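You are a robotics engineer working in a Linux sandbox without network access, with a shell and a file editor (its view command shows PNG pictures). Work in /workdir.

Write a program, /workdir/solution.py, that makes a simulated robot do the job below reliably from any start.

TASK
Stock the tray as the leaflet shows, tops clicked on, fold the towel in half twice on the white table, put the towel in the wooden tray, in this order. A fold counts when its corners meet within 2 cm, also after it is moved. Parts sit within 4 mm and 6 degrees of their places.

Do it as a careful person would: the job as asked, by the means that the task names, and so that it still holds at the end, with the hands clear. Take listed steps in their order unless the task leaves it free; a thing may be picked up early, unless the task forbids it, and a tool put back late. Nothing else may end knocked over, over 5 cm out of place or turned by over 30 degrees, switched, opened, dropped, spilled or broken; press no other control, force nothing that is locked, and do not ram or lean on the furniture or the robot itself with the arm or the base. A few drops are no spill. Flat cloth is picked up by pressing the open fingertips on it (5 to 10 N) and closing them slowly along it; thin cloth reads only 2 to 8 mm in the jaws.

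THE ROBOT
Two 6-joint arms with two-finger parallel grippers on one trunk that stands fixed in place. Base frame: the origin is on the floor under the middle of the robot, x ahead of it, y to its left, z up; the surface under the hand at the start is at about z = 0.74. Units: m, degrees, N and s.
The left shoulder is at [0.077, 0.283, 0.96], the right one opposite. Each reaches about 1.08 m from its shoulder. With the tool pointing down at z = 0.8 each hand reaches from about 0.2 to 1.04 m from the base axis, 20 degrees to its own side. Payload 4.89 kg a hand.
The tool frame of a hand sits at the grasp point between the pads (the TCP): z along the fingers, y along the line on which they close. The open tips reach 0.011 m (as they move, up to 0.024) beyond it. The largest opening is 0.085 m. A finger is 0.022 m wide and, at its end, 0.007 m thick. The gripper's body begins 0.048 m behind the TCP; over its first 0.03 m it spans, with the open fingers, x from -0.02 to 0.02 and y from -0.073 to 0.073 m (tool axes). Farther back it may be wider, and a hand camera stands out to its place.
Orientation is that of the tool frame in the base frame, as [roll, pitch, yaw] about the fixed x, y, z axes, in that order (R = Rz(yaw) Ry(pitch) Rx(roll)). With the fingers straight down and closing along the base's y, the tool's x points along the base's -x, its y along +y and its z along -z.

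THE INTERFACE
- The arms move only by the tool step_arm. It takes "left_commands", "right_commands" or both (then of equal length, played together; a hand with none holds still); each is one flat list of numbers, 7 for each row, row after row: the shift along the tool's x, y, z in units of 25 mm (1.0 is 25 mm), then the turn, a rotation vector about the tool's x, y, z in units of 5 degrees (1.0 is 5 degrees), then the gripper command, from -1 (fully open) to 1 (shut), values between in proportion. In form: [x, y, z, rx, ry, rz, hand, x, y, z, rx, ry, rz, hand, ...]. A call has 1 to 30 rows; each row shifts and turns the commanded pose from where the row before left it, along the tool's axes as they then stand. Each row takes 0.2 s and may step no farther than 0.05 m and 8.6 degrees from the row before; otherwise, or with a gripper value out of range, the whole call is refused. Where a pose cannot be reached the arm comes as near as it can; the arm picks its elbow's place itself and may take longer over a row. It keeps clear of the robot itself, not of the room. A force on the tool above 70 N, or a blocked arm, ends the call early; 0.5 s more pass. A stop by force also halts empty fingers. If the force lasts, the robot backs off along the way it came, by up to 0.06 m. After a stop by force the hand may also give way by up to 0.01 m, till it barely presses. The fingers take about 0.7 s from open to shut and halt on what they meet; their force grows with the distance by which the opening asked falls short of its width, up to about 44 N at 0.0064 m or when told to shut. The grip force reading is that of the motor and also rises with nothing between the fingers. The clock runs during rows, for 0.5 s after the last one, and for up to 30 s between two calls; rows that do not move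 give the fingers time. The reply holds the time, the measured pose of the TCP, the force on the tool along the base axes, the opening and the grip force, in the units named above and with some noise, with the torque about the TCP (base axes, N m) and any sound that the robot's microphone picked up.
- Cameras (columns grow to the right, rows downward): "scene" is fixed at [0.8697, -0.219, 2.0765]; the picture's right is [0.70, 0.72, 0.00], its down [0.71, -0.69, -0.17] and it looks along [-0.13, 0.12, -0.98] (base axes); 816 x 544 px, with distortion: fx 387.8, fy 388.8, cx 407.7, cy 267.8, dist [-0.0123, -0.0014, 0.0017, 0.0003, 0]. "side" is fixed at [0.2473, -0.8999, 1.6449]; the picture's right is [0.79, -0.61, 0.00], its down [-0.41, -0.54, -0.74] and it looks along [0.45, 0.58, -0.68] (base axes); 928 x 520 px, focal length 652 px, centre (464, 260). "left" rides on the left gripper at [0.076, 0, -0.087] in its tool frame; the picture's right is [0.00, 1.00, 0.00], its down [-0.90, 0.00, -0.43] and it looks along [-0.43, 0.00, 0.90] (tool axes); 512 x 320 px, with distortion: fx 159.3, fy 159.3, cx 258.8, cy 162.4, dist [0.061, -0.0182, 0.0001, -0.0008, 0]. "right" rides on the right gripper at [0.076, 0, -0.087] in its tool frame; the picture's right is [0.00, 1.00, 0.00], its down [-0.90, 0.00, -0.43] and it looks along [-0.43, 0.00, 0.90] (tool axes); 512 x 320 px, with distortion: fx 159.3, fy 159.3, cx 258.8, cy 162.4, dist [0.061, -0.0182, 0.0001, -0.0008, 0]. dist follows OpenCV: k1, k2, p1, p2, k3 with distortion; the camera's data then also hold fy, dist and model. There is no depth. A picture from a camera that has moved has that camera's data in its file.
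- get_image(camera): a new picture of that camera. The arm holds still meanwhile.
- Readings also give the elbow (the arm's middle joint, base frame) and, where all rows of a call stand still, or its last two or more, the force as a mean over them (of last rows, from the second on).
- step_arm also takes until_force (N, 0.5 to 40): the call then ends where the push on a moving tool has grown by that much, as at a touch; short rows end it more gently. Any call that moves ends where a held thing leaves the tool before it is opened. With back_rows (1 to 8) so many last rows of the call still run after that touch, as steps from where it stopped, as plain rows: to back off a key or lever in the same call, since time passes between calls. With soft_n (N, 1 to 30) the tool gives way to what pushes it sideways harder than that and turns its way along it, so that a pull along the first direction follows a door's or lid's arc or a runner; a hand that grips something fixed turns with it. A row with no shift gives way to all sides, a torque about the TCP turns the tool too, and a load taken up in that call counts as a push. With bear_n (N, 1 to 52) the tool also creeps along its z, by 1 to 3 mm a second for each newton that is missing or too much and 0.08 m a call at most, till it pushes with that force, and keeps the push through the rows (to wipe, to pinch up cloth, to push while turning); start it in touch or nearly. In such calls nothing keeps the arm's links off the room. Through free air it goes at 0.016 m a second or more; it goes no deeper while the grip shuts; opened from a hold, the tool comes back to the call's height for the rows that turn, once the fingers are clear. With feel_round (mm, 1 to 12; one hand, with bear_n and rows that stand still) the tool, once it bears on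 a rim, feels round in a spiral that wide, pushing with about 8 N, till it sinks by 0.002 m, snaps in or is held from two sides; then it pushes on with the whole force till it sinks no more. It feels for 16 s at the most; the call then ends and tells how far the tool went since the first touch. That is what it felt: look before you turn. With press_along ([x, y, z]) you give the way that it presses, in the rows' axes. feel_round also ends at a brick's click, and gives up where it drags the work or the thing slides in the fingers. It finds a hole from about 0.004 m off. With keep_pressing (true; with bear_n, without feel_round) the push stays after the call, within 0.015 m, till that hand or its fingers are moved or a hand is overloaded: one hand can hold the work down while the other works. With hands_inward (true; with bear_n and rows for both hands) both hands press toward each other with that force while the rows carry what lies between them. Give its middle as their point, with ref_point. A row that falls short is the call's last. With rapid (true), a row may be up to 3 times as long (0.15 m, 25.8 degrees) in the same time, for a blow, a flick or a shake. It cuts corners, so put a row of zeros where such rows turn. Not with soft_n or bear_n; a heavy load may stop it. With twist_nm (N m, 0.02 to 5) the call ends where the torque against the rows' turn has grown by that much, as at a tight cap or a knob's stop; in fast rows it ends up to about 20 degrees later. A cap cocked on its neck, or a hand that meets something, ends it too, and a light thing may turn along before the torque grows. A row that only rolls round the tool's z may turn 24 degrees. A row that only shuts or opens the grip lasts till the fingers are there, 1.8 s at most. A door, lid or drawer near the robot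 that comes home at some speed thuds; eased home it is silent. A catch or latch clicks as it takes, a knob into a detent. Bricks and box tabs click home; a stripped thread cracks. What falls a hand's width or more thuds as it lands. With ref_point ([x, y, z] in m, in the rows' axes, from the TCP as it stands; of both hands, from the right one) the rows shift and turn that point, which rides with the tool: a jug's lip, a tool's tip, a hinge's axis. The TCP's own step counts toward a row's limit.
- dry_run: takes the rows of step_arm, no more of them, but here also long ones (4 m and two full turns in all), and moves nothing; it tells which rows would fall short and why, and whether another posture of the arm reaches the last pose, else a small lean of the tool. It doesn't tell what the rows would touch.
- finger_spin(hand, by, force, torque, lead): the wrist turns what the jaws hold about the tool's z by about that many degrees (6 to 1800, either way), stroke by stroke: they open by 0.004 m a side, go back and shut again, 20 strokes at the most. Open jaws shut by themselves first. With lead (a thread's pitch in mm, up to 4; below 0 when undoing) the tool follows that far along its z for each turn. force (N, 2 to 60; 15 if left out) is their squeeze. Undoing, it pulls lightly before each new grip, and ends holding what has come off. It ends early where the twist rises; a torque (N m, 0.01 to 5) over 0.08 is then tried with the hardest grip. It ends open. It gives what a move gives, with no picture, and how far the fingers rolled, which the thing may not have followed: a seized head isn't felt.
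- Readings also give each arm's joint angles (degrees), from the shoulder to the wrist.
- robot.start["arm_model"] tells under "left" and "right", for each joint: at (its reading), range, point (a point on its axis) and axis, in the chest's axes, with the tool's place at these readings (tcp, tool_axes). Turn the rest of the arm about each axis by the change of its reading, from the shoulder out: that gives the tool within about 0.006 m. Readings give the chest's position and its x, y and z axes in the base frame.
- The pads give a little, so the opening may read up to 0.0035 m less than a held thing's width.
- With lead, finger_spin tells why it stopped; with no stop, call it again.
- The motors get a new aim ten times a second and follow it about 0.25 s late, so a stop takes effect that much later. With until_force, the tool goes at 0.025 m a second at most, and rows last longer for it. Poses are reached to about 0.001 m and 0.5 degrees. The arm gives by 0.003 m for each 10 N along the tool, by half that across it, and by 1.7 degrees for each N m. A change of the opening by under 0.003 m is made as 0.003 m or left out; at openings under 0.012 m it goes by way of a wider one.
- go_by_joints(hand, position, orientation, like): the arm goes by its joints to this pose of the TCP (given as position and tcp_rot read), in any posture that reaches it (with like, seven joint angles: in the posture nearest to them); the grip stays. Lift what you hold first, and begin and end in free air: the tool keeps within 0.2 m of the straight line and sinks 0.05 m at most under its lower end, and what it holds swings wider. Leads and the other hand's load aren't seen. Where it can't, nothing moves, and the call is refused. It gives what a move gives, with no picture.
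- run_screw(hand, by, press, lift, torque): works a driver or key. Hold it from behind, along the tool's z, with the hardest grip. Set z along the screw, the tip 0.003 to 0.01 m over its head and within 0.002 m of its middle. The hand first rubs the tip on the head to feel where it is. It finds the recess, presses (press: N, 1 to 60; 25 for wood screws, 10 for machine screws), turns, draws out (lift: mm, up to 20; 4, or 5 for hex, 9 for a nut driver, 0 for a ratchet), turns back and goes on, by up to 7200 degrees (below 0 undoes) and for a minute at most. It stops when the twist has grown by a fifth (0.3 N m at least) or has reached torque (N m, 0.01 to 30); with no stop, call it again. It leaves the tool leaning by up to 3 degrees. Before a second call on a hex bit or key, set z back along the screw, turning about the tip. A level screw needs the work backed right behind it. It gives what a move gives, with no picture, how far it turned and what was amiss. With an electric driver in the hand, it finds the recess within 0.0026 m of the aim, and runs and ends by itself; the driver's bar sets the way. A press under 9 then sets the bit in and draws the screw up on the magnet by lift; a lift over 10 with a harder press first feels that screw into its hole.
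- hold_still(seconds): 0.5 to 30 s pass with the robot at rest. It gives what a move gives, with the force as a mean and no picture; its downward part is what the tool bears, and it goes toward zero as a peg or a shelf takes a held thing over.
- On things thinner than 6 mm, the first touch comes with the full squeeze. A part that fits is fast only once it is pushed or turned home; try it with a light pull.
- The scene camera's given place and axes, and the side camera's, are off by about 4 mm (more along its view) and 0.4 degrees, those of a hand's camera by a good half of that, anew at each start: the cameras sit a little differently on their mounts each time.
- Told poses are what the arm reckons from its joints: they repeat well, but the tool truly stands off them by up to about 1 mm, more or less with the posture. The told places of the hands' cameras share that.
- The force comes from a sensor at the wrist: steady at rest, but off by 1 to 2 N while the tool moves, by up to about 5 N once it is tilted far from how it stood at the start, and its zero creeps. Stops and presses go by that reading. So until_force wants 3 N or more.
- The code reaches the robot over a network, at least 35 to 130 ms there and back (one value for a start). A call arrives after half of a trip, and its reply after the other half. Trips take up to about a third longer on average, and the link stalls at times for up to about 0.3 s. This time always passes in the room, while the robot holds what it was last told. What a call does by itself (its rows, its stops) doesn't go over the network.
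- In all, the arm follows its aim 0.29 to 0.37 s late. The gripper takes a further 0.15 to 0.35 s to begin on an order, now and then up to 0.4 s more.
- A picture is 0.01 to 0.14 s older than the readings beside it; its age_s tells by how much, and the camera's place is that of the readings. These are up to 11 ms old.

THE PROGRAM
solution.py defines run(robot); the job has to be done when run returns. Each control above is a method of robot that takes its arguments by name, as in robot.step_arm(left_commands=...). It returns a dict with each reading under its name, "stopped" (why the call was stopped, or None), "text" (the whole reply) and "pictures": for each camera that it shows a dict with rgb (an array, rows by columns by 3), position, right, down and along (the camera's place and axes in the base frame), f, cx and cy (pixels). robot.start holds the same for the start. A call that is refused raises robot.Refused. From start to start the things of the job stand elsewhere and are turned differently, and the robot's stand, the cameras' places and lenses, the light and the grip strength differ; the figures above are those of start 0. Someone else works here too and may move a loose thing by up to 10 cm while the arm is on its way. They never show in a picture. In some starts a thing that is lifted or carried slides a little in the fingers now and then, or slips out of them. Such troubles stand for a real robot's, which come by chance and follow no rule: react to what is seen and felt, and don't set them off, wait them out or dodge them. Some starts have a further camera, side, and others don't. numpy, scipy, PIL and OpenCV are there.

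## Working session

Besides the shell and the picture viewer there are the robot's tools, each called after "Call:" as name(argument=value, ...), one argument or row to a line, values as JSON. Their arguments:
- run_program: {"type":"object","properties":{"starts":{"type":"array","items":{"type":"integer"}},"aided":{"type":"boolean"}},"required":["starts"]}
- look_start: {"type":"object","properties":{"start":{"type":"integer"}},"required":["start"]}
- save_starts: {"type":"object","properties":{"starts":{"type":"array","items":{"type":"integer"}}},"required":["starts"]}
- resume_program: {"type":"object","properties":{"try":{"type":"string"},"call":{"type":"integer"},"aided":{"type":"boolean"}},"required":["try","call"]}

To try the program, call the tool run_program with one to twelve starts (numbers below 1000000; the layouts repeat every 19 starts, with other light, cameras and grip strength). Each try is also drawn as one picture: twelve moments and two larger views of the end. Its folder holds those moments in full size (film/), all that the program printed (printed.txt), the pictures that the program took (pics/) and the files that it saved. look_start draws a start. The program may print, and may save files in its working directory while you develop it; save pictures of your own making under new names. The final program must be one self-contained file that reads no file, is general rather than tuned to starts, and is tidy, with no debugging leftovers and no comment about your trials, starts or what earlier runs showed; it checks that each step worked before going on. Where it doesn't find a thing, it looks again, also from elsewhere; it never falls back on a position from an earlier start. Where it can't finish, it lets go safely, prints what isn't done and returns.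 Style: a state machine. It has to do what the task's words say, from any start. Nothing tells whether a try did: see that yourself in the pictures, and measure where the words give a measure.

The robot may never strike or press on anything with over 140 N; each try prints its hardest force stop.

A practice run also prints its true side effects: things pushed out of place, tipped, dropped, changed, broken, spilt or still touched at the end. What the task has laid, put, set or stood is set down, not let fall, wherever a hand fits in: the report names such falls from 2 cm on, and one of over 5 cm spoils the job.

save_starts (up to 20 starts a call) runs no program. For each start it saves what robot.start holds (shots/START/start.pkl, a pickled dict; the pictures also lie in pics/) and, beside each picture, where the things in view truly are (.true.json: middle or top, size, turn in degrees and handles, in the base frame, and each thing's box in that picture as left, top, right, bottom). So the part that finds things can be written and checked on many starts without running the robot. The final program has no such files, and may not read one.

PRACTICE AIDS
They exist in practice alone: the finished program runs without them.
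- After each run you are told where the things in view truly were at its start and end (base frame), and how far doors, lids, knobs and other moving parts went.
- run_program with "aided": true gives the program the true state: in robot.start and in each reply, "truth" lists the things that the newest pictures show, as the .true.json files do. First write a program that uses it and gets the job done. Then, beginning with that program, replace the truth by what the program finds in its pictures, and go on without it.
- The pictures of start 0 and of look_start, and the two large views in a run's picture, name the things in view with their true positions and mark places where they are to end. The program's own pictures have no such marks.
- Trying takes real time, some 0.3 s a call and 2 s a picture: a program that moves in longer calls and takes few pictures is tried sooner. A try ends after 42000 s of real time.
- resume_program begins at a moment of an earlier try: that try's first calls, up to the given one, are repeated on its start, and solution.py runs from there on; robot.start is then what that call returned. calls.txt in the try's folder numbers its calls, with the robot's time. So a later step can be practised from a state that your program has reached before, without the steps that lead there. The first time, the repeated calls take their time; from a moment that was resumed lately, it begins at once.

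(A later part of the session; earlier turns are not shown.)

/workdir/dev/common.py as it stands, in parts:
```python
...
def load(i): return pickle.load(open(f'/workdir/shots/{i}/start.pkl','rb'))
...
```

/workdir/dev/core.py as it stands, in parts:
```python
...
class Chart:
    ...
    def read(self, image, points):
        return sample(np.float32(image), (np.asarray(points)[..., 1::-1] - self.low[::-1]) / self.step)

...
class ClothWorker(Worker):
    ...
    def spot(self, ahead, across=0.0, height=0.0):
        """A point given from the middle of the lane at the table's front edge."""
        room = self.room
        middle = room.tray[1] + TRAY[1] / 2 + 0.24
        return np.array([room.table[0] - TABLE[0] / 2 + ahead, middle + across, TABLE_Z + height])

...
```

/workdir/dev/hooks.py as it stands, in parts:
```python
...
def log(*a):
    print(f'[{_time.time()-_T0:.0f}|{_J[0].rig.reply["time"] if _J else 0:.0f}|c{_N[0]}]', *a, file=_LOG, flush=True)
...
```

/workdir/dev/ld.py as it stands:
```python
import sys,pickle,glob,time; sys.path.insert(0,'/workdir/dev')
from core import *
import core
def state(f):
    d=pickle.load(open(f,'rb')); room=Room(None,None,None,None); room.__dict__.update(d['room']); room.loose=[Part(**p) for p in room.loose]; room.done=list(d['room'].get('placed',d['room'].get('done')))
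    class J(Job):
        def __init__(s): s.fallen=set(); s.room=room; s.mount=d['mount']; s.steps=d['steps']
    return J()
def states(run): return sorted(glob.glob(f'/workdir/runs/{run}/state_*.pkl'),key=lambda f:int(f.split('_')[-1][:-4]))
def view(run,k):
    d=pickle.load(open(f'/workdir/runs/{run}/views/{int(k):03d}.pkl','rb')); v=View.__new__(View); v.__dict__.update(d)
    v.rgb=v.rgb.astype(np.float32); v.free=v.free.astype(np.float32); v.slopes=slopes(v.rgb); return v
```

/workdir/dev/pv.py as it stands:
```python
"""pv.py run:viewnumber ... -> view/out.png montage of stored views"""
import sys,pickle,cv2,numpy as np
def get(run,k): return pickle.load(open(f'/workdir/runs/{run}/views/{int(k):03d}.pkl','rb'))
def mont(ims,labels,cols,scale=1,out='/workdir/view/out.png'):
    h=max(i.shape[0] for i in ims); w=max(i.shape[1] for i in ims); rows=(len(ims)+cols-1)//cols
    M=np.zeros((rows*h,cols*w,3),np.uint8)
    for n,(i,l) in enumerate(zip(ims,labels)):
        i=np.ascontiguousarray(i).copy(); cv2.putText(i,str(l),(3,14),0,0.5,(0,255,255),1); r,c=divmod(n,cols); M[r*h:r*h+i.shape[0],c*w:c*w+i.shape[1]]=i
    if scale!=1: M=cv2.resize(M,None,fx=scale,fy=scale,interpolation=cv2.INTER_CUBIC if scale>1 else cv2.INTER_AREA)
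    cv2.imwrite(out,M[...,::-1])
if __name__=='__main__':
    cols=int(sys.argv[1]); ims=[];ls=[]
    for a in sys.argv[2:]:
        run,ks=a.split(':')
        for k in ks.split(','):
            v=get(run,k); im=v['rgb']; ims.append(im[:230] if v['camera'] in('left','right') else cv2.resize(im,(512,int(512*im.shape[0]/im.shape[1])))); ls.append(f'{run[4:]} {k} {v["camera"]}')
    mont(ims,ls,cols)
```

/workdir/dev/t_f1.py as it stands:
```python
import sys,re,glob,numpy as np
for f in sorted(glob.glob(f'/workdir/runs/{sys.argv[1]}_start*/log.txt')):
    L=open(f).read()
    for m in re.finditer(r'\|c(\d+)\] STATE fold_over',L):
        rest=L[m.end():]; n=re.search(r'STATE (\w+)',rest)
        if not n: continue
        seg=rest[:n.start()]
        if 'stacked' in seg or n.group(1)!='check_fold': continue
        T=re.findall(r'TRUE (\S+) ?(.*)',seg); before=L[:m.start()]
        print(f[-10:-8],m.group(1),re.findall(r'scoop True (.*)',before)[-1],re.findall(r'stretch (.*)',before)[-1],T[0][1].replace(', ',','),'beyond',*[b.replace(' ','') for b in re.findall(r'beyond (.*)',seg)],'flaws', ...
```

```bash
cd /workdir && cat dev/src/h_stock.py
```

```text
# ---------------------------------------------------------------- stocking the tray

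RIM = {"pourer": 0.0105, "top": 0.009}        # how far above its seat a part meets the rim; 0.02 at the wells
STEPS = [("oil", 0), ("vinegar", 1), ("pourer", 0), ("pourer", 1), ("salt", 2), ("pepper", 3), ("top", 2), ("top", 3)]
SURVEY = {"left": [(-0.2, 0.46), (-0.02, 0.46), (0.13, 0.42), (0.13, 0.22), (-0.02, 0.2), (-0.2, 0.2), (-0.17, -0.08)],
          "right": [(-0.17, -0.5), (-0.15, -0.3), (-0.02, -0.08)]}


class Stocker(ClothWorker):
    """The states that stock the tray. Each state is a method that returns the next one."""

    def __init__(self, robot):
        super().__init__(robot)
        self.steps, self.part, self.hand, self.clicks = list(STEPS), None, "left", 0
        self.uncovered, self.rubbed = False, False

    def overview(self):
        self.rig.move({hand: [PARKED[hand]] for hand in HANDS}, openings=dict.fromkeys(HANDS, OPEN))
        for camera in ["scene", "scene"] + ["side"] * ("side" in self.rig.robot.start["pictures"]):
            view = self.view(camera)
            clear, table = find_table(view)
            found = [find_block(view, table, TRAY, range(-30, 31, 3)), find_block(view, table, HOLDER, range(-90, 90, 10)),
                     find_leaflet(view, table)]
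            if clear > 0.3 and min(score for score, _ in found) > 0.4:
                self.room = Room(table, *(place for _, place in found))
                return self.calibrate
        raise Trouble("the table, the tray, the holder or the leaflet is not to be seen")

    def calibrate(self):
        """Finds the tray exactly, and with it how each camera sits on its mount."""
        room, scene = self.room, self.view("scene")
        wells = (room.well(1, 0) + room.well(2, 0)) / 2
        rights = [self.safe("right", wells + offset, tool(yaw, pitch)) for offset, yaw, pitch in (
            ([-0.02, 0, 0.89], 0, 0), ([-0.05, 0, 0.88], 0, 35), ([-0.04, 0.02, 0.9], -80, 0), ([-0.04, -0.02, 0.9], 80, 0))]
        views = {hand: [] for hand in HANDS}
        for k, offset in enumerate(SURVEY["left"]):
            goals = {"left": self.safe("left", at(room.table + offset, 0.96)), "right": rights[k] if k < 4 else PARKED["right"]}
            self.travel(OPEN, **goals)
            for hand in HANDS[:2 if k < 4 else 1]:
                views[hand].append(self.view(hand))
        first, shifts = views["right"][0], square(0.03, 0.0015)
        room.tray[:2] += shifts[first.agreement(tray_outline(room.tray, first), shifts).argmax(), :2]
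        x, share = fit_outline(views["right"], tray_outline, np.r_[room.tray, np.zeros(6)], np.r_[0.01, 0.01, 2, MOUNT_SPREAD],
                               (7, 5, 3, 2, 2), mounted=True)
        if share < 0.6:
            raise Trouble("the tray's wells are not clearly seen")
        room.table, room.tray, self.mount["right"] = room.table + x[:2] - room.tray[:2], x[:3], x[3:]
        shifts = np.arange(-0.035, 0.035, 0.001)[:, None] * AHEAD
        room.table = room.table + shifts[sum(view.agreement(table_outline(room.table), shifts) for view in views["left"]).argmax(), :2]
        x, _ = fit_outline(views["left"], lambda x, view: joined(table_outline(x), tray_outline(room.tray, view)),
                           np.r_[room.table, np.zeros(6)], np.r_[0.01, 0.01, MOUNT_SPREAD], (6, 4, 2.5, 2), mounted=True)
        room.table, self.mount["left"] = x[:2], x[2:]
        self.mount["scene"], _ = fit_outline([scene], lambda x, view: joined(table_outline(room.table), tray_outline(room.tray, view)),
                                             np.zeros(6), 2 * MOUNT_SPREAD, (7, 5, 3, 2), mounted=True)
        room.holder, room.leaflet = find_block(scene, room.table, HOLDER, range(-90, 90, 5))[1], find_leaflet(scene, room.table)[1]
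        return self.inventory(views["left"] + views["right"][:1])

    def survey(self):
        """Looks over the whole table anew."""
        room, views = self.room, {hand: [] for hand in HANDS}
        room.done = STEPS[:len(STEPS) - len(self.steps)]
        for k in range(len(SURVEY["left"])):
            goals = {hand: self.safe(hand, at(room.table + offsets[k], 0.96)) for hand, offsets in SURVEY.items() if k < len(offsets)}
            self.travel(OPEN, **{**PARKED, **goals})
            for hand in goals:
                views[hand].append(self.view(hand))
        room.tray = follow_tray(views["right"], room.tray)
        return self.inventory([room.bare(view) for view in views["left"] + views["right"]])

    def inventory(self, views):
        """Lists the towel and the parts that are still to be stocked; a doubtful one gets a close look."""
        room = self.room
        chart = Chart(room.table - TABLE / 2, room.table + TABLE / 2, 0.002)
        free = room.fixed_gap(chart.points(TABLE_Z + 0.01).reshape(-1, 3)).reshape(chart.xy.shape[:2]) > 0.002
        cloth = towel_mask(chart, views, TABLE_Z + 0.02)
        depth = cv2.distanceTransform(np.uint8(cloth), cv2.DIST_L2, 3)[::8, ::8] * chart.step
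        tops = TABLE_Z + np.minimum(0.035 + depth[depth > 0], 0.07)
        room.towel, room.loose, spare = np.c_[chart.xy[::8, ::8][depth > 0], np.full(len(tops), 0.012), tops], [], {}
        for name in KINDS:
            wanted, allowed = sum(step[0] == name for step in self.steps), free.copy()
            for part in room.loose:
                allowed &= ~chart.near(part.middle(), {"pourer": 0.027, "salt": 0.038}.get(name, 0.033))
            found = candidates(name, chart, views, allowed, room.ground, name in self.fallen) if wanted else []
            found.sort(key=lambda part: sum(apart(part.middle(), place) < 0.02 for place in self.missed))
            room.loose, spare[name] = room.loose + found[:wanted], found[wanted:wanted + 3]
        doubtful = [part for part in room.loose if part.score < part.kind.sure + 0.08]
        while doubtful:
            part = doubtful.pop(0)
            hand = "left" if part.foot[1] > room.table[1] - 0.1 else "right"
            if not self.examine(hand, part, self.rig.pose(hand)[1]):
                room.loose.remove(part)
                room.loose += spare[part.name][:1]
                doubtful += spare[part.name][:1]
                del spare[part.name][:1]
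        return self.choose if len(room.loose) == len(self.steps) or self.uncovered else self.uncover

    def choose(self):
        """Decides which part comes next, and how it is got."""
        if not self.steps:
            return self.stocked
        room, name = self.room, self.steps[0][0]
        found = sorted((part for part in room.loose if part.name == name), key=lambda part: part.foot[1])
        bare = [part for part in found if part.lying and name != "pourer" or post_gap(at(part.middle(), TABLE_Z)[None], room.towel) > 0.012]
        for self.part in bare:
            if self.part.foot[1] < room.table[1] + 0.3 and room.final_grasp(self.part):
                return self.pick
            for self.hand in HANDS:
                if room.plain_grasp(self.hand, self.part, tool()):
                    return self.fetch
        if bare:
            return self.make_room
        if found or name in self.fallen:
            return self.uncover
        self.fallen.add(name)
        raise Trouble(f"no {name} is to be seen")

    def make_room(self):
        """Sets aside the neighbour of a part that can't be taken."""
        for part in sorted(self.room.loose, key=lambda part: apart(part.middle(), self.part.middle()))[1:]:
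            for self.hand in HANDS:
                if apart(part.middle(), self.part.middle()) < 0.16 and self.room.plain_grasp(self.hand, part, tool()):
                    self.part = part
                    return self.fetch
        return self.drag

    def drag(self):
        """Draws a part that lies too near a wall into the open, under shut fingertips."""
        rig, room, part = self.rig, self.room, self.part
        middle, top = part.middle(), part.posts()[:, 3].max()
        way = max(0.03 * circle(16), key=lambda way: min(room.fixed_gap(middle[None] + way)[0], post_gap(middle[None] + way, room.posts(part))[0]))
        for hand, pitch, yaw in product(HANDS[::-1], (0, 20), sorted(range(-150, 151, 30), key=abs)):
            pose = pinching(middle, top, yaw, pitch, 0.0)
            goal = pose[0] + way, pose[1]
            if not (part.upright and part.name != "top") and room.clearance(hand, [pose, goal], hand_spheres(0.0), target=part) > 0.002:
                self.travel(0.0, **{hand: raised(pose, 0.03)})
                self.lower(hand, pose)
                rig.press(hand, 3, 1.6)
                rig.shift(hand, way, pace=0.1, bear_n=3, press_along=(-pose[1][2]).tolist())
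                rig.shift(hand, 0.05 * UP)
                return self.survey
        raise Trouble(f"there is no room to take the {part.name}")

    def uncover(self):
        """Moves the towel to the freest place, for it may hide a part or lie against one."""
        self.uncovered = True
        room, hand = self.room, self.pinch_up()
        spots = Chart(room.table + [-0.24, -0.04], room.table + [0.14, 0.48], 0.02).points(TABLE_Z + 0.012).reshape(-1, 3)
        spots = spots[[bool(posture(hand, leaning(hand, at(spot, 1.33)))) for spot in spots]]
        self.lay_heap(hand, spots[room.free_gap(spots).argmax()])
        return self.survey

    def seize(self, hand, plan):
        """Looks at the chosen part once more and takes it by the grasp that plan gives. Returns whether there was one."""
        part = self.part
        grasp = plan(part)
        if not self.examine(hand, part, grasp.pose[1], 0.06):
            raise Trouble(f"the {part.name} is not where it was")
        self.check_others(hand, part)
        grasp = plan(part)
        if grasp:
            self.take(hand, part, grasp)
        return grasp is not None

    def fetch(self):
        """Takes a part that the right hand can't fit from where it is."""
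        hand, like = self.hand, tool(azimuth(self.hand, self.part.foot))
        if not self.seize(hand, lambda part: self.room.plain_grasp(hand, part, like)):
            return self.choose
        return self.hand_over if self.part.upright or self.part.lying else self.turn_over

    def passing(self, giver, posts):
        """The giver's pose in which its top faces the other hand, and that hand's orientation; both are reached straight from their posts."""
        held, taker, spheres = self.held[giver], OTHER[giver], hand_spheres(0.064)
        tilt = turn(LEFT, -np.degrees(np.arctan2(held.axes[0, 2], held.axes[2, 2])))
        for ahead, z, y, yaw, pitch, roll, sign in product((0.1, 0.05, 0.16), (1.02, 1.08, 1.14), (0.0, 0.1, -0.1), (65, 75, 55), (70, 50),
                                                           range(0, 360, 45), (1, -1)):
            axes, point = tool(-yaw * SIDE[giver], pitch) @ turn(UP, roll), at([max(self.spot(ahead)[0], 0.52), y], z)
            pose, R = (point - axes @ tilt @ held.foot, axes @ tilt), axes @ turn([1, sign, 0], 180)
            ways = {giver: [pose], taker: [(point - back * R[:, 2], R) for back in (0.1, 0.02)]}
            if all(posture(hand, way[-1], 22) for hand, way in ways.items()) \
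                    and all(self.room.clearance(hand, sweep([posts[hand]] + way, 24), spheres, 22) > 0.02 for hand, way in ways.items()):
                return pose, R
        raise Trouble("there is no room to pass the top on")

    def turn_over(self):
        """Passes a top that lay on its head to the other hand, which takes it the right way up."""
        rig, giver, taker = self.rig, self.hand, OTHER[self.hand]
        posts = {hand: leaning(hand, self.spot(0.12, 0.26 * SIDE[hand] - 0.06, 0.28)) for hand in HANDS}
        pose, R = self.passing(giver, posts)
        part = self.held[giver].moved(ORIGIN, pose)
        width, tips = part.kind.width, part.kind.tips
        there, ready = ((part.point(tips) - (tip_reach(width) + back) * R[:, 2], R) for back in (0.0, 0.08))
        self.travel(**{giver: posts[giver]})
        self.follow({taker: self.way(taker, posts[taker])}, {taker: width + 0.022})
        self.follow({giver: [pose], taker: [ready]}, {})
        passed = not rig.go(taker, there, pace=0.15, until_force=6, rest=1) and self.has(giver)
        if passed:
            self.shut_on(taker, part, Grasp(pinching(part.foot, TABLE_Z + tips, azimuth(taker, posts[taker][0]), 0, width), width, width + 0.022))
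            self.let_go(giver)
        self.follow({giver: [posts[giver]], taker: [ready, posts[taker]]}, {})
        if not passed:
            raise Trouble("the top could not be passed on")
        self.travel(**{giver: PARKED[giver]})
        self.hand = taker
        return self.hand_over

    def hand_over(self):
        self.set_down(self.hand)
        return self.choose

    def set_down(self, hand):
        """Sets the held part down in a free place, turned as the right hand needs it."""
        room, (p, R) = self.room, self.taken[hand].pose
        part = self.held[hand].moved(ORIGIN, (p, R))
        spots = Chart(room.table + [-0.24, -0.12], room.table + [-0.02, 0.2], 0.02).points(TABLE_Z + 0.012).reshape(-1, 3)
        for spot in spots[np.argsort(0.1 * spots[:, 1] + 0.05 * spots[:, 0] - np.minimum(room.free_gap(spots), 0.08))][:40]:
            for T in (turn(UP, a) for a in sorted(range(-165, 181, 15), key=abs)):
                pose = at(spot, TABLE_Z) + T @ (p - room.ground(part.middle())), T @ R
                there = part.moved((p, R), pose)
                if room.clearance(hand, [raised(pose, 0.012), raised(pose, 0.12)], hand_spheres(part.kind.width + 0.016)) > 0.012 \
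                        and (there.upright or abs(bearing(there.axes[:, 2])) < 80) and room.final_grasp(there):
                    self.travel(**{hand: raised(pose, 0.02)})
                    self.lower(hand, pose)
                    if not self.has(hand):
                        raise Trouble(f"the {part.name} slipped from the jaws")
                    self.let_go(hand)
                    room.loose.append(there)
                    return
        raise Trouble("no free place to set a part down")

    def pick(self):
        return self.fit if self.seize("right", self.room.final_grasp) else self.choose

    def seat(self):
        """Where the foot of the next part belongs."""
        return self.room.seated(self.steps[0]).foot

    def fit(self):
        """Puts the held part in its well or on its bearer."""
        rig, held, name = self.rig, self.held["right"], self.steps[0][0]
        pitch, rim = np.degrees(np.arctan2(-held.axes[0, 2], -held.axes[2, 2])), RIM.get(name, 0.02)
        R = tool(self.room.tray[2] + (0 if abs(pitch) > 25 else 90), pitch)
        self.travel(right=(self.seat() - R @ held.foot + (rim + 0.02) * UP, R))
        self.clicks = rig.clicks
        for _ in range(3):
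            pose = self.seat() - R @ held.foot, R
            rig.go("right", raised(pose, rim + 0.009), pace=0.2, rest=1)
            early = self.lower("right", pose)
            if abs(pitch) < 25 or early < 0.004 or abs(early - rim) < 0.0025 or not self.has("right"):
                break
            held.foot[2] += (early - rim) / np.cos(np.radians(pitch))       # it has slid along the fingers and met the rim
            rig.shift("right", 0.012 * UP)
        self.rubbed = name != "pourer" and early > 0.6 * rim and self.has("right")
        if self.rubbed:
            rig.press("right", 8, 1.0, feel_round=4)
        for force in {"pourer": (20, 35, 48), "top": (20,)}.get(name, ()):
            if rig.clicks == self.clicks and self.has("right"):
                rig.press("right", force, 2.4)
                rig.settle(["right"], 1)
        down = -0.012 < rig.pose("right")[0][2] - pose[0][2] < {"pourer": 0.006, "top": 0.003}.get(name, 0.011)
        if not self.has("right") or not down and rig.clicks == self.clicks:
            rig.go("right", raised(pose, rim + 0.02), pace=0.3)
            raise Trouble(f"the {name} did not go into its place")
        self.let_go("right")
        return self.check

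    def check(self):
        """A cruet or shaker has to be seen in its well; a top or pourer has to have clicked."""
        part = self.room.seated(self.steps[0])
        self.room.done = STEPS[:len(STEPS) - len(self.steps) + 1]
        if not ((self.rig.clicks > self.clicks or self.press_home(part)) if part.name in SEAT else self.in_well(part)):
            self.fallen.add(part.name)
            raise Trouble(f"the {part.name} is not fast in its place")
        self.steps.pop(0)
        return self.survey if self.rubbed else self.choose

    def in_well(self, part):
        self.travel(0.06, right=self.room.lookout("right", part.point(part.kind.telling), tool(90), 0.06))
        view = self.view("right")
        view, sure = (view.tinted(TINTS[part.name]), 0.15) if part.name in TINTS else (view, 0.35)
        return best_pose([view], part.name, [(part.foot, part.axes)], square(0.004, 0.001)).score > sure

    def press_home(self, part):
        """Presses on a top, or on a pourer's collar, with the fingertips. Returns whether it clicks."""
        rig, (opening, height) = self.rig, (0.0095, 0.021) if part.name == "pourer" else (0.0, TOP.height)
        pose = part.point(height + tip_reach(opening)), tool(self.room.tray[2] + 90)
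        rig.shift("right", 0.02 * UP)
        rig.go("right", raised(pose, 0.05), opening=opening, rest=3)
        rig.go("right", raised(pose, 0.014), pace=0.2)
        if -0.004 < self.lower("right", pose) < (0.012 if part.name == "pourer" else 0.006):
            for force in (30, 42, 52):
                if rig.clicks == self.clicks:
                    rig.press("right", force, 2.4)
        rig.shift("right", 0.05 * UP)
        return rig.clicks > self.clicks

    def recover(self):
        """Frees the hands before the table is looked over again. A part that was lost over its place is sought there first."""
        following = self.survey
        self.rig.settle(HANDS)
        for hand in HANDS:
            if self.has(hand):
                self.set_down(hand)
            elif self.held[hand]:
                part, self.held[hand] = self.held[hand].moved(ORIGIN, self.rig.pose(hand)), None
                self.fallen.add(part.name)
                if apart(part.foot, self.seat()) < 0.015:
                    self.clicks, following = self.rig.clicks, self.check
        return following
```

```bash
cd /workdir && grep -n "|c87[0-9]\]\|c86[5-9]\]\|c88[0-5]\]" runs/026_start39/log.txt | cut -c1-250; sed -n 468,600p runs/026_start42/log.txt | grep -v "view\|step_arm" | cut -c1-200
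```

```text
1214:[7998|1712|c865]     view 270 right
1215:[8015|1712|c866]     step_arm 8  R [624.3, 148.9, 1430.0] F[-1.0, 0.6, -5.9] w85.1 
1216:[8017|1714|c867]     view 271 right
1217:[8030|1714|c868]     step_arm 6  R [655.5, 91.6, 1429.7] F[-1.5, -1.5, -4.4] w85.1 
1218:[8031|1716|c869]     view 272 right
1219:[8044|1716|c870]     step_arm 6  R [711.4, 56.2, 1429.6] F[-1.3, -2.6, -2.7] w85.1 
1220:[8045|1718|c871]     view 273 right
1221:[8045|1718|c871]   lowest_end ([772, 195, 1387], 178, 'c2 err [7, 7, 19]') [29, 86, 71]
1222:[8064|1718|c872]     step_arm 12  R [767.2, 192.9, 1347.1] F[-1.5, -0.8, -6.2] w85.1 
1223:[8075|1722|c873]     step_arm 6  R [769.3, 194.1, 1403.8] F[-1.3, -0.8, -5.5] w85.1 
1224:[8172|1724|c874]     step_arm 6  R [769.5, 194.2, 1403.7] F[-1.0, -0.2, -5.6] w37.6 
1225:[8173|1736|c875]     view 274 scene
1226:[8173|1736|c875]   TRUE [[272,116,738],[187,67,659],[219,82,631],[268,66,722]] L:c3[63, 15, 97] R:c2[33, 11, -37]
1227:[8173|1736|c875] STATE swap []
1228:[8208|1736|c876]     step_arm 15  L [715.8, 274.1, 1177.4] F[-1.6, 0.4, 2.9] w3.2 R [713.5, 80.0, 1277.4] F[-0.1, 0.9, -4.3] w36.0 ['stopped in row 15 (right hand): the held thing left the tool; the commanded pose is now the measured one']
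1229:[8208|1740|c876] TROUBLE in swap the towel got away on its way (stopped in row 15 (right hand): the held thing left the tool; the commanded pose is now the measured one)
1230:[8208|1740|c876] STATE regroup []
1231:[8215|1740|c877]     step_arm 1  R [713.5, 79.8, 1277.4] F[-0.3, 0.3, -3.5] w40.3 
1232:[8220|1741|c878]     step_arm 1  L [715.5, 274.1, 1177.8] F[-1.9, 0.2, 3.2] w3.2 R [713.5, 79.8, 1277.5] F[-0.3, 0.3, -3.7] w40.3 
1233:[8220|1742|c878] STATE hang []
1234:[8245|1742|c879]     step_arm 18  L [729.1, 176.8, 1580.1] F[-2.2, -0.4, 3.6] w3.2 R [608.8, 64.1, 1188.7] F[-1.4, -1.5, -4.7] w85.1 
1235:[8246|1746|c880]     view 275 scene
1236:[8246|1746|c880]   TRUE [[239,113,720],[236,59,622],[251,90,629],[265,72,710]] L:c0[86, 60, 66]
1237:[8246|1746|c880] STATE take_tip []
1238:[8247|1746|c881]     view 276 right
1239:[8258|1746|c882]     step_arm 7  R [627.6, 146.1, 1404.3] F[-1.1, 0.4, -6.2] w85.1 
1240:[8259|1749|c883]     view 277 right
1241:[8272|1749|c884]     step_arm 6  R [656.1, 88.1, 1404.9] F[-1.0, -1.7, -4.8] w85.1 
1242:[8273|1751|c885]     view 278 right
[2843|719|c349] STATE take_edge []
[2853|722|c352]   corner 135 [522, 157, 741] (0.0075, 0.0305) flaw 0 c0 err [2, 1, 0]
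[2853|722|c352]   corner 225 [565, -97, 741] (0.0305, 0.039) flaw 224 c1 err [-5, 37, -2]
[2907|733|c359]   flattened 135 [428, 208, 741] near [421, 208, 741] c0 err [3, 1, 0]
[2936|742|c366]   flattened 135 [421, 196, 741] near [417, 197, 741] c0 err [2, 0, 4]
[2936|742|c367]     dry_run every row is in reach
[2963|754|c372]   scoop True [2.0, 2.0]
[2964|754|c373]   TRUE [[2,119,15],[-12,-159,23],[67,-63,14],[153,178,12]] L:c0[10, 0, -7] R:c1[46, 5, -33]
[2964|754|c373] STATE lay_out []
[3013|762|c376]   stretch 226
[3132|780|c381]   TRUE [[193,127,171],[185,-165,180],[57,-178,13],[49,112,4]] L:c0[11, 0, -10] R:c1[47, 9, -28]
[3134|780|c382]   TRUE [[193,127,171],[187,-166,180],[57,-178,13],[49,112,4]] L:c0[11, 0, -10] R:c1[48, 7, -28]
[3134|780|c382] STATE leave_flat []
[3181|786|c386]   TRUE [[282,125,1],[289,-167,1],[57,-178,13],[49,112,4]]
[3181|786|c386] STATE take_edge []
[3188|790|c389]   corner 135 [485, 177, 741] (0.0075, 0.015) flaw 0 c3 err [1, -2, -3]
[3188|790|c389]   corner 225 [493, -110, 741] (0.015, 0.039) flaw 0 c2 err [1, 1, -12]
[3242|800|c396]   flattened 135 [421, 211, 741] near [419, 214, 741] c3 err [1, 0, 2]
[3242|800|c396]   flattened 225 [416, -78, 741] near [417, -80, 741] c2 err [0, -2, -11]
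[3243|800|c397]     dry_run left hand would fall short: row 4 (row 4: the arm would meet the robot's body; short by 0.012 m and 0.0 degrees; no clear posture reaches the last pos
[3243|800|c398]     dry_run every row is in reach
[3281|812|c403]   scoop False [1.5, 0.0]
[3302|816|c406]   TRUE [[219,149,1],[214,-144,1],[-15,-141,10],[-14,143,6]]
[3302|816|c406] STATE take_edge []
[3309|820|c409]   corner 135 [421, 210, 741] (0.0075, 0.015) flaw 1 c3 err [0, 0, -5]
[3309|820|c409]   corner 225 [421, -75, 741] (0.015, 0.039) flaw 0 c2 err [1, -1, -9]
[3348|828|c416]   flattened 135 [419, 210, 741] near [417, 212, 741] c3 err [1, 1, -2]
[3348|828|c416]   flattened 225 [416, -78, 741] near [418, -80, 741] c2 err [-1, -3, -7]
[3348|828|c417]     dry_run left hand would fall short: row 4 (row 4: the arm would meet the robot's body; short by 0.008 m and 0.0 degrees; no clear posture reaches the last pos
[3349|828|c418]     dry_run every row is in reach
[3387|840|c423]   scoop False [0.0, 0.0]
[3410|844|c426]   TRUE [[218,149,1],[214,-144,1],[-15,-143,8],[-15,136,15]]
[3410|844|c426] STATE take_edge []
[3419|848|c429]   corner 135 [419, 206, 741] (0.0075, 0.015) flaw 23 c3 err [-1, 3, -14]
[3419|848|c429]   corner 225 [420, -77, 741] (0.015, 0.039) flaw 0 c2 err [0, -1, -7]
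[3419|848|c429] TROUBLE in take_edge the towel does not come to lie flat
[3419|848|c429] TROUBLE in take_edge the towel does not come to lie flat
[3419|848|c429] STATE regroup []
[3421|849|c430] STATE gather []
[3529|870|c438]   pinch left True [539, 56] 8.3
[3529|870|c438] STATE hang []
[3543|871|c439] TROUBLE in hang the towel fell from the jaws
[3543|871|c439] TROUBLE in hang the towel fell from the jaws
[3543|871|c439] STATE regroup []
[3547|873|c440] STATE gather []
```

```bash
cd /workdir && python - <<'E'
import pickle,glob
f=sorted(glob.glob('runs/026_start48/views/*.pkl'))
for k in (-1,-20,-40):
    d=pickle.load(open(f[k],'rb'))
    print([t for t in d['truth'] if t['name']=='towel'])
E
python dev/t_f1.py 026; cat dev/chain.py; cat dev/build.py dev/ed.py
```

```text
[{'name': 'towel', 'centre': [0.629, -0.364, 0.75], 'corners': [[0.555, -0.26, 0.747], [0.559, -0.481, 0.748], [0.705, -0.479, 0.752], [0.703, -0.256, 0.747]], 'top_z': 0.763, 'own_corners': [[0.561, -0.255, 0.75], [0.556, -0.268, 0.749], [0.555, -0.26, 0.747], [0.566, -0.258, 0.752]], 'lies_open': 0.26}]
[{'name': 'towel', 'centre': [0.617, 0.019, 0.741], 'corners': [[0.472, 0.128, 0.741], [0.466, -0.093, 0.738], [0.765, -0.097, 0.741], [0.766, 0.126, 0.743]], 'top_z': 0.747, 'own_corners': [[0.472, 0.128, 0.741], [0.762, 0.121, 0.741], [0.766, 0.126, 0.743], [0.472, 0.126, 0.743]], 'lies_open': 0.51}]
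[{'name': 'towel', 'centre': [0.681, -0.002, 0.745], 'corners': [[0.528, 0.133, 0.741], [0.578, -0.158, 0.741], [0.776, -0.128, 0.741], [0.728, 0.159, 0.745]], 'top_z': 0.809, 'own_corners': [[0.721, -0.112, 0.809], [0.739, 0.078, 0.753], [0.528, 0.133, 0.741], [0.578, -0.158, 0.741]], 'lies_open': 0.5}]
38 488 [1.5, 2.1] 265 L:c3[6,0,-23] R:c2[16,0,-5] beyond [33,19] [15,-13] flaws ['0', '0'] [[59,166,1],[34,-128,2],[36,-129,2],[56,157,2]]
39 391 [1.6, 1.6] 260 L:c2[13,0,-18] R:c3[10,0,-21] beyond [17,14] [16,-14] flaws ['0', '0'] [[47,-152,1],[55,135,1],[42,135,1],[45,-157,3]]
39 838 [1.6, 1.6] 263 L:c0[17,0,-18] R:c1[-13,0,-16] beyond [19,12] [27,-14] flaws ['845', '0'] [[30,118,6],[46,-167,9],[57,-171,1],[42,119,1]]
40 525 [2.1, 2.1] 267 L:c1[4,0,-24] R:c0[9,0,-27] beyond [31,11] [31,-20] flaws ['0', '0'] [[58,-154,3],[57,138,1],[64,137,1],[56,-154,1]]
41 479 [2.0, 1.6] 263 L:c0[5,0,-19] R:c1[6,0,-19] beyond [28,10] [29,-17] flaws ['0', '0'] [[68,133,3],[71,-150,14],[67,-155,1],[66,138,1]]
42 555 [2.0, 1.5] 259 L:c2[12,0,-26] R:c3[14,0,-16] beyond [33,18] [17,-18] flaws ['0', '0'] [[37,-138,1],[61,152,1],[60,150,2],[39,-139,2]]
43 734 [1.6, 1.6] 261 L:c0[13,0,-6] R:c1[10,0,-22] beyond [13,12] [11,-16] flaws ['123', '0'] [[37,123,21],[44,-165,3],[49,-163,1],[44,130,1]]
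44 678 [1.5, 2.1] 259 L:c0[13,0,-19] R:c1[2,0,1] beyond [14,16] [26,-18] flaws ['0', '46'] [[45,139,2],[78,-142,16],[64,-152,1],[50,139,1]]
44 834 [2.1, 2.1] 269 L:c1[-2,0,-27] R:c0[15,0,-9] beyond [25,15] [13,-14] flaws ['4', '801'] [[38,-118,2],[57,172,1],[61,171,2],[48,-116,1]]
45 538 [1.6, 1.9] 263 L:c2[16,0,-13] R:c3[0,0,-27] beyond [20,14] [32,-17] flaws ['0', '0'] [[64,-162,1],[51,128,1],[46,128,3],[64,-162,3]]
47 655 [2.1, 2.1] 260 L:c0[4,1,-30] R:c1[4,0,-29] beyond [35,15] [32,-17] flaws ['0', '0'] [[73,149,7],[73,-140,4],[73,-141,1],[76,151,1]]
48 412 [2.0, 1.7] 262 L:c2[19,0,-14] R:c3[5,0,-21] beyond [18,18] [30,-19] flaws ['0', '0'] [[60,-162,2],[46,124,1],[39,128,3],[62,-163,4]]
49 580 [1.6, 2.0] 260 L:c1[6,0,-24] R:c0[11,-1,-27] beyond [32,15] [31,-20] flaws ['46', '934'] [[63,-128,22],[72,147,2],[76,152,1],[67,-131,10]]
49 694 [1.2, 1.6] 272 L:c3[4,0,-4] R:c2[16,0,-17] beyond [16,0] [16,-19] flaws ['0', '0'] [[35,133,2],[34,-155,1],[35,-164,11],[33,129,5]]
import numpy as np, sys
A=.0367
def run(path, K, depth, est, mu=.8, dt=.002):
    """batch over K, depth, est (arrays). path: (more,height,dip) in m; x=0 at near edge"""
    B=len(K); x=np.zeros((B,13,2)); x[:,:7,0]=np.arange(7)*A; x[:,7:,0]=6*A; x[:,7:,1]=np.arange(1,7)*A; v=np.zeros_like(x)
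    pts=[np.c_[np.full(B,.22),.22-depth,np.full(B,90)]]+[np.c_[m+(est if rel else 0*est),np.full(B,h),np.full(B,d)] for m,h,d,rel in path]
    floor=np.r_[np.zeros(7),np.full(6,.002)]; w=np.ones(13); w[0]=2; w[12]=0; top=np.zeros(B)
    for a,b in zip(pts,pts[1:]+[pts[-1]]):
        n=int(max(np.linalg.norm((b-a)[:,:2],axis=1).max()/.072,np.abs(b-a)[:,2].max()/12.5,.4)/dt)
        for s in np.linspace(0,1,n):
            g=a+(b-a)*s; u=np.c_[np.cos(np.radians(g[:,2])),-np.sin(np.radians(g[:,2]))]
            d2=x[:,:-2]-2*x[:,1:-1]+x[:,2:]; f=np.zeros_like(x); f[:,:-2]-=d2; f[:,1:-1]+=2*d2; f[:,2:]-=d2
            v+=dt*(f*(K*9.81/A)[:,None,None]*w[:,None]+[0,-9.81]); v*=1-6*dt; p=x+dt*v; lam=np.zeros((B,13))
            p[:,12]=g[:,:2]-u*depth[:,None]
            for it in range(10):
                p[:,11]+=.3*(p[:,12]+A*u-p[:,11])
                for o in (0,1):
                    i=np.arange(o,12,2); d=p[:,i+1]-p[:,i]; l=np.linalg.norm(d,axis=2,keepdims=True); c=d*(1-A/l)/(w[i]+w[i+1])[:,None]
                    p[:,i]+=c*w[i,None]; p[:,i+1]-=c*w[i+1,None]
                pen=np.maximum(floor-p[...,1],0); p[...,1]+=pen
                p[...,0]-=np.clip(p[...,0]-x[...,0],-mu*pen,mu*pen)
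            v=(p-x)/dt; x=p; top=np.maximum(top,x[:,6,1])
    return x,top
if __name__=='__main__':
    H=.205; pre=[(.26,.19,90,0),(.144,.164,90,0)]
    P={'now':pre+[(.54*H,.75*H,75,1),(.15*H,.42*H,60,1),(0,.014,52,1)],
       'mid':pre+[(.5*H,.62*H,80,1),(.2*H,.32*H,65,1),(0,.014,52,1)],
       'tri':pre+[(.55*H,.55*H,85,1),(.22*H,.24*H,70,1),(0,.014,52,1)],
       'tri2':[(.26,.18,90,0),(.16,.145,90,0)]+[(.45*H,.5*H,85,1),(.18*H,.24*H,70,1),(0,.014,52,1)]}
    G=[(k,d,d+e) for k in (0,.15,.4,.8) for d in (.016,.032) for e in (-.006,.002,.008)]; K,D,E=map(np.array,zip(*G))
    for n,p in P.items():
        x,top=run(p,K,D,E); print(n)
        for r in range(4): print('  K',K[r*6],*[f'{top[j]*1000:3.0f}/{x[j,6,1]*1000:2.0f}/{x[j,7:12,1].max()*1000:2.0f}/{x[j,0,0]*1000:3.0f}|' for j in range(r*6,r*6+6)])
import glob,sys,re
src=''.join(open(f).read() for f in sorted(glob.glob('/workdir/dev/src/*.py')))
open('/workdir/dev/core.py','w').write(src)
if 'final' not in sys.argv:
    states=sorted(set(re.findall(r'(?:return|else|=) self\.(\w+)(?=\n| if |,)',src))&set(re.findall(r'def (\w+)\(self\):',src)))
    src+=f'\nSTATES={states}\n'+open('/workdir/dev/hooks.py').read()
    for f in sys.argv[1:]: src+=open(f).read()
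    print(states)
open('/workdir/solution.py','w').write(src)
def _p(f): return '/workdir/dev/src/'+(f if f.endswith('.py') else f+'.py')
def sub(f,a,b,n=1):
    p=_p(f); s=open(p).read(); assert s.count(a)>=1,(f,a); open(p,'w').write(s.replace(a,b) if n==0 else s.replace(a,b,n))
def cut(f,a,b,new):
    """replaces from the start of a to the start of b (None: end of file)"""
    p=_p(f); s=open(p).read(); i=s.index(a); j=len(s) if b is None else s.index(b,i+1); open(p,'w').write(s[:i]+new+s[j:])
```

```bash
cd /workdir && cat > dev/t_slide.py <<'E'
import sys,re,os; sys.path.insert(0,'/workdir/dev')
from ld import *
def tow(run,k):
    d=pickle.load(open(f'/workdir/runs/{run}/views/{k:03d}.pkl','rb'))
    return ([np.array(t['own_corners']) for t in d['truth'] or [] if 'own_corners' in t]+[None])[0]
for d in sorted(glob.glob('/workdir/runs/*_start*')):
    run=os.path.basename(d)
    if run[:3] not in sys.argv[1:]: continue
    L=open(d+'/log.txt').read().split('\n'); o=state(states(run)[-1]).spot(0); st=None
    for i,l in enumerate(L):
        m=re.search(r'c(\d+)\] STATE (\w+)',l)
        if m:
            st=m.group(2); n=0
            if st=='take_edge': folds=pickle.load(open(f'{d}/state_{m.group(1)}.pkl','rb'))['rest']['folds']
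        if st=='take_edge' and "bear_n" in l and "bear_n" in L[i-1]:
            P=[[np.array(eval(x))/1000 for x in re.findall(r'[LR] (\[.*?\])',s)] for s in (L[i-1],l)]
            va=[int(re.search(r'view (\d+)',s).group(1)) for s in L[:i] if ' view ' in s][-1]; vb=[int(re.search(r'view (\d+)',s).group(1)) for s in L[i:] if ' view ' in s][:1]
            if not vb: continue
            A,B=tow(run,va),tow(run,vb[0]); n+=1
            if A is None or B is None: continue
            s=f'{folds} {n} {run[9:]} '
            for h in range(2):
                k=np.linalg.norm((A-(P[0][h]+[-.055,.035*(1-2*h),0]))[:,:2],axis=1); 
                if k.min()>.03: continue
                k=k.argmin(); c=(P[1][h]-P[0][h])*1000; t=(B[k]-A[k])*1000
                s+=f'| cmd {c[0]:4.0f} {c[1]:4.0f} err {t[0]-c[0]:3.0f} {t[1]-c[1]:3.0f} x {(B[k]-o)[0]*1000:3.0f} z {(A[k]-o)[2]*1000:3.0f}>{(B[k]-o)[2]*1000:3.0f} '
            print(s)
E
python dev/t_slide.py 026 | sort | cut -c1-120
```

```text
0 1 38 | cmd  -72    1 err   5   0 x -11 z   1> -9 | cmd  -71    1 err   1  -0 x -15 z   1> -3 
0 1 38 | cmd -104  -30 err   5   4 x -13 z   1> -8 
0 1 39 | cmd  -69    9 err   0  -0 x -17 z   5> -2 | cmd  -65   10 err   1  -0 x -14 z   3> -1 
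0 1 39 | cmd  -70   16 err   5   4 x -14 z   1> -3 
0 1 39 | cmd  -78  -19 err   6  -4 x -13 z   1>-12 | cmd  -64  -19 err   2  -3 x -18 z   7>  5 
0 1 39 | cmd  -97   38 err   1  -0 x -16 z   1> -2 | cmd -109   39 err  12  -5 x  -6 z   1>  1 
0 1 40 | cmd  -94   20 err   6  -7 x -14 z   1>-15 | cmd  -68   19 err   6  -4 x -12 z   1> -6 
0 1 41 | cmd  -32    1 err   7  11 x  -9 z   1>  1 | cmd  -77   -1 err  -4  10 x -20 z   7>  1 
0 1 42 | cmd   -2   -1 err  -1  -0 x -17 z   6>  3 | cmd   -2   -1 err  -1  -0 x -18 z  10>  8 
0 1 42 | cmd  -66    3 err   1   1 x -13 z   1> -3 | cmd  -75    3 err   0   4 x -16 z   1> -7 
0 1 42 | cmd  -66   32 err   2   0 x -15 z   4> -1 | cmd  -74   33 err  -2   2 x -19 z  13> 12 
0 1 42 | cmd -103   38 err   8  13 x -10 z   1>  1 
0 1 43 | cmd  -84   39 err   1  -0 x -15 z   1>  0 | cmd -101   40 err  12  -2 x  -5 z   1>  1 
0 1 43 | cmd  -99   17 err   5   0 x -11 z   1> -9 | cmd -112   17 err  10  -0 x -10 z   1>-16 
0 2 39 | cmd    0   -1 err  -0   2 x -16 z  -2> -2 | cmd  -11    5 err   0   2 x -17 z   1> -1 
0 2 40 | cmd    6    5 err  -5   0 x -13 z -15>-13 | cmd   -3    6 err   4  -0 x -11 z  -6>-13 
0 2 41 | cmd   -7  -12 err   0   0 x -16 z   1> -9 | cmd    4  -11 err   1  -1 x -15 z   1>  5 
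0 2 42 | cmd   -4   -2 err   3  -1 x -14 z  -3>-10 | cmd    0   -2 err   1  -0 x -15 z  -7> -7 
0 2 42 | cmd   -6  -12 err  -0   1 x -16 z   1> -3 | cmd    4  -11 err  -0  -2 x -20 z  -8> -3 
0 2 43 | cmd   -0   -2 err   0   3 x -15 z   0> -1 | cmd  -11    0 err   1   3 x -15 z   1> -4 
0 2 43 | cmd   -0   -3 err   0   2 x -11 z  -9>-10 | cmd    5   -3 err  -6   3 x -11 z -16>-14 
1 1 38 | cmd  -51    1 err   1   1 x -15 z   1>  0 
1 1 39 | cmd  -50    3 err   1   1 x -16 z   3>  3 
1 1 40 | cmd  -49   -0 err   1   1 x -14 z   1>  0 
1 1 41 | cmd  -51   -4 err   2  -1 x -17 z   1> -8 
1 1 42 | cmd  -49   -1 err   1   1 x -15 z   1> -2 
1 1 43 | cmd  -47    3 err   1   1 x -13 z   3>  0 
2 1 38 | cmd  -36  -11 err  -2  -4 x -20 z   4>  4 
2 1 40 | cmd  -39   -7 err  -2  -2 x -14 z   1>  1 
2 1 41 | cmd  -40  -12 err  -1  -1 x -17 z   5>  4 
2 1 42 | cmd  -40   -2 err   0   0 x -17 z   1> -2 Traceback (most recent call last):
  File "/workdir/dev/t_slide.py", line 17, in <module>
    va=[int(re.search(r'view (\d+)',s).group(1)) for s in L[:i] if ' view ' in s][-1]; vb=[int(re.search(r'view (\d+)',s).group(1)) for s in L[i:] if ' view ' in s][:1]
                                                                                               ^^^^^^^^^^^^^^^^^^^^^^^^^^^^^^^^
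AttributeError: 'NoneType' object has no attribute 'group'
```

```bash
cd /workdir && cat dev/t_folds.py; cat > dev/t_wall.py <<'E'
import sys,re,os; sys.path.insert(0,'/workdir/dev')
from ld import *
for d in sorted(glob.glob('/workdir/runs/*_start*')):
    run=os.path.basename(d)
    if run[:3] not in sys.argv[1:]: continue
    L=open(d+'/log.txt').read(); o=state(states(run)[-1]).spot(0)
    for m in re.finditer(r'c(\d+)\] STATE check_fold',L):
        folds=pickle.load(open(f'{d}/state_{m.group(1)}.pkl','rb'))['rest']['folds']
        k=int(re.search(r'view (\d+)',L[m.end():]).group(1))
        t=[t for t in pickle.load(open(f'{d}/views/{k:03d}.pkl','rb'))['truth'] if 'own_corners' in t]
        if t: t=t[0]; print(folds,run[9:],m.group(1),'top',round((t['top_z']-.74)*1000),'outline',np.round((t['corners']-o)*1000).astype(int).tolist(),'own',np.round((t['own_corners']-o)*1000).astype(int)[:,::2].tolist())
E
python dev/t_wall.py 026 | sort | tr -d ' ' ; python dev/chain.py
```

```text
"""t_folds.py RUN what -> top views of every fold: what in (ck1, e2, f2, ck2)"""
import sys,re,os; sys.path.insert(0,'/workdir/dev')
from ld import *
from at import views_of,lane
import pv
ims=[];ls=[]
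for d in sorted(glob.glob(f'/workdir/runs/{sys.argv[1]}_start*')):
    run=os.path.basename(d); L=open(d+'/log.txt').read(); V=views_of(run); folds=0
    S=[(int(c),s) for c,s in re.findall(r'\|c(\d+)\] STATE (\w+)',L)]+[(10**6,'end')]*5
    for i,(c,s) in enumerate(S):
        if s=='regroup': folds=0
        if s=='turn_round': folds=1
        what={'check_fold':f'ck{folds+1}','fold_over':f'f{folds+1}'}.get(s)
        if what==sys.argv[2]:
            ks=[k for cc,k,cam in V if c<cc<=S[i+1][0] and cam in HANDS][-2:]
            nxt=[t for _,t in S[i+1:i+6]]; bad=nxt.index('regroup') if 'regroup' in nxt else ''
            if ks: ims.append(lane(run,ks,.0011,(-.02,.31,-.19,.19))); ls.append(f'{run[9:]}:{c} {bad}')
pv.mont(ims,ls,5)
038498top9outline[[34,-128,2],[255,-146,1],[278,150,1],[59,166,1]]own[[59,1],[34,2],[36,2],[56,2]]
039401top19outline[[42,135,1],[45,-157,3],[267,-156,1],[257,141,1]]own[[47,1],[55,1],[42,1],[45,3]]
039848top19outline[[30,118,6],[46,-167,9],[262,-164,19],[245,135,2]]own[[30,6],[46,9],[57,1],[42,1]]
040535top9outline[[57,138,1],[56,-154,1],[279,-158,1],[277,140,9]]own[[58,3],[57,1],[64,1],[56,1]]
041489top14outline[[66,138,1],[67,-155,1],[286,-157,3],[284,141,1]]own[[68,3],[71,14],[67,1],[66,1]]
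042565top8outline[[37,-138,1],[258,-157,1],[280,140,1],[61,152,1]]own[[37,1],[61,1],[60,2],[39,2]]
043744top21outline[[37,123,21],[44,-165,3],[268,-161,4],[246,137,1]]own[[37,21],[44,3],[49,1],[44,1]]
044688top16outline[[45,139,2],[64,-152,1],[283,-145,1],[266,153,14]]own[[45,2],[78,16],[64,1],[50,1]]
044844top21outline[[38,-118,2],[248,-134,3],[274,163,14],[57,172,1]]own[[38,2],[57,1],[61,2],[48,1]]
045548top16outline[[46,128,3],[64,-162,3],[284,-154,1],[262,142,16]]own[[64,1],[51,1],[46,3],[64,3]]
047665top8outline[[73,149,7],[73,-141,1],[292,-147,2],[295,152,1]]own[[73,7],[73,4],[73,1],[76,1]]
048422top10outline[[39,128,3],[60,-162,2],[281,-153,1],[261,145,1]]own[[60,2],[46,1],[39,3],[62,4]]
049590top27outline[[63,-128,22],[263,-153,1],[294,141,1],[76,152,1]]own[[63,22],[72,2],[76,1],[67,10]]
049704top13outline[[35,133,2],[35,-164,11],[257,-163,1],[253,135,7]]own[[35,2],[34,1],[35,11],[33,5]]
138541top21outline[[10,-97,3],[149,-104,1],[165,117,21],[29,134,4]]own[[29,4],[18,4],[21,6],[34,2]]
140577top16outline[[8,-101,4],[152,-113,7],[171,109,13],[27,123,1]]own[[25,6],[27,1],[28,3],[23,5]]
141531top17outline[[12,-95,9],[158,-104,10],[171,119,15],[24,125,5]]own[[31,1],[25,12],[24,5],[27,3]]
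142607top16outline[[23,114,1],[22,-108,1],[169,-108,7],[168,117,9]]own[[21,4],[22,2],[23,1],[22,6]]
145590top26outline[[22,111,1],[23,-112,1],[166,-112,11],[163,110,16]]own[[26,3],[15,3],[22,1],[21,4]]
147707top17outline[[0,-94,8],[146,-108,12],[166,115,17],[20,125,5]]own[[28,1],[20,7],[20,5],[25,3]]
148464top17outline[[10,101,1],[22,-123,1],[167,-115,10],[158,108,2]]own[[15,4],[13,3],[10,1],[18,6]]
149746top16outline[[9,-99,1],[155,-110,8],[174,112,6],[27,124,1]]own[[25,2],[30,3],[29,8],[27,1]]
now
  K 0.0   1/ 0/ 2/-13|   1/ 0/ 2/ -5|   1/ 0/ 2/  1|   7/ 0/10/ -9|   7/ 0/10/ -1|   7/ 0/10/  5|
  K 0.15   2/ 0/ 2/-13|   2/ 0/ 2/ -5|   2/ 0/ 2/  1|   8/ 0/10/ -9|   8/ 0/10/ -1|   8/ 0/10/  5|
  K 0.4   2/ 0/ 2/-13|   2/ 0/ 2/ -5|   2/ 0/ 2/  1|   9/ 0/10/ -9|   9/ 0/10/ -1|   9/ 0/10/  5|
  K 0.8   3/ 0/ 2/-13|   3/ 0/ 2/ -5|   3/ 0/ 2/  1|  11/ 0/10/ -9|  11/ 0/10/ -1|  11/ 0/10/  5|
mid
  K 0.0   1/ 0/ 2/-12|   1/ 0/ 2/ -4|  38/37/ 2/ 16|   7/ 0/10/ -9|   7/ 0/10/ -1|  15/ 0/10/  5|
  K 0.15   2/ 0/ 2/-12|   2/ 0/ 2/ -4|  36/35/ 8/ 16|   8/ 0/10/ -9|   8/ 0/10/ -1|  11/ 0/10/  5|
  K 0.4   2/ 0/ 2/-12|   2/ 0/ 2/ -4|  33/33/12/ 15|   9/ 0/10/ -9|   9/ 0/10/ -1|  10/ 0/10/  5|
  K 0.8   3/ 0/ 2/-12|   3/ 0/ 2/ -4|  33/33/14/ 15|  11/ 0/10/ -9|  11/ 0/10/ -1|  11/ 0/10/  5|
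tri
  K 0.0   8/ 0/ 2/-11|   1/ 0/ 2/ -3|   1/ 0/ 9/  1|   7/ 0/10/ -9|   7/ 0/10/ -1|  28/ 0/10/  5|
  K 0.15   7/ 0/ 2/-11|  31/ 0/ 2/ -3|   2/ 0/ 8/  2|   8/ 0/10/ -9|   8/ 0/10/ -1|   8/ 0/19/  1|
  K 0.4   6/ 0/ 2/-11|  28/ 0/ 2/ -3|  37/ 0/ 2/  3|   9/ 0/10/ -9|   9/ 0/10/ -1|  28/ 0/10/  5|
  K 0.8   3/ 0/ 2/-11|   3/ 0/ 2/ -3|   3/ 0/14/ -2|  11/ 0/10/ -9|  11/ 0/10/ -1|  33/33/14/ 19|
tri2
  K 0.0   2/ 0/ 2/-11|   2/ 0/ 2/ -3|   2/ 0/10/  1|   1/ 0/10/ -9|   1/ 0/10/ -1|  37/37/10/ 16|
  K 0.15   3/ 0/ 2/-11|  10/ 0/ 2/ -3|   3/ 0/11/  0|   1/ 0/10/ -9|   1/ 0/10/ -1|   1/ 0/10/  5|
  K 0.4   3/ 0/ 2/-11|   3/ 0/ 2/ -3|   3/ 0/12/ -0|   2/ 0/10/ -9|   2/ 0/10/ -1|   2/ 0/12/  2|
  K 0.8   3/ 0/ 2/-11|   3/ 0/ 2/ -3|   3/ 0/12/ -1|   4/ 0/10/ -9|   4/ 0/10/ -1|   4/ 0/14/  0|
```

```bash
cd /workdir && python dev/t_folds.py 026 ck1 && python -c "
from PIL import Image; print(Image.open('view/out.png').size)"
```

```text
(1730, 903)
```

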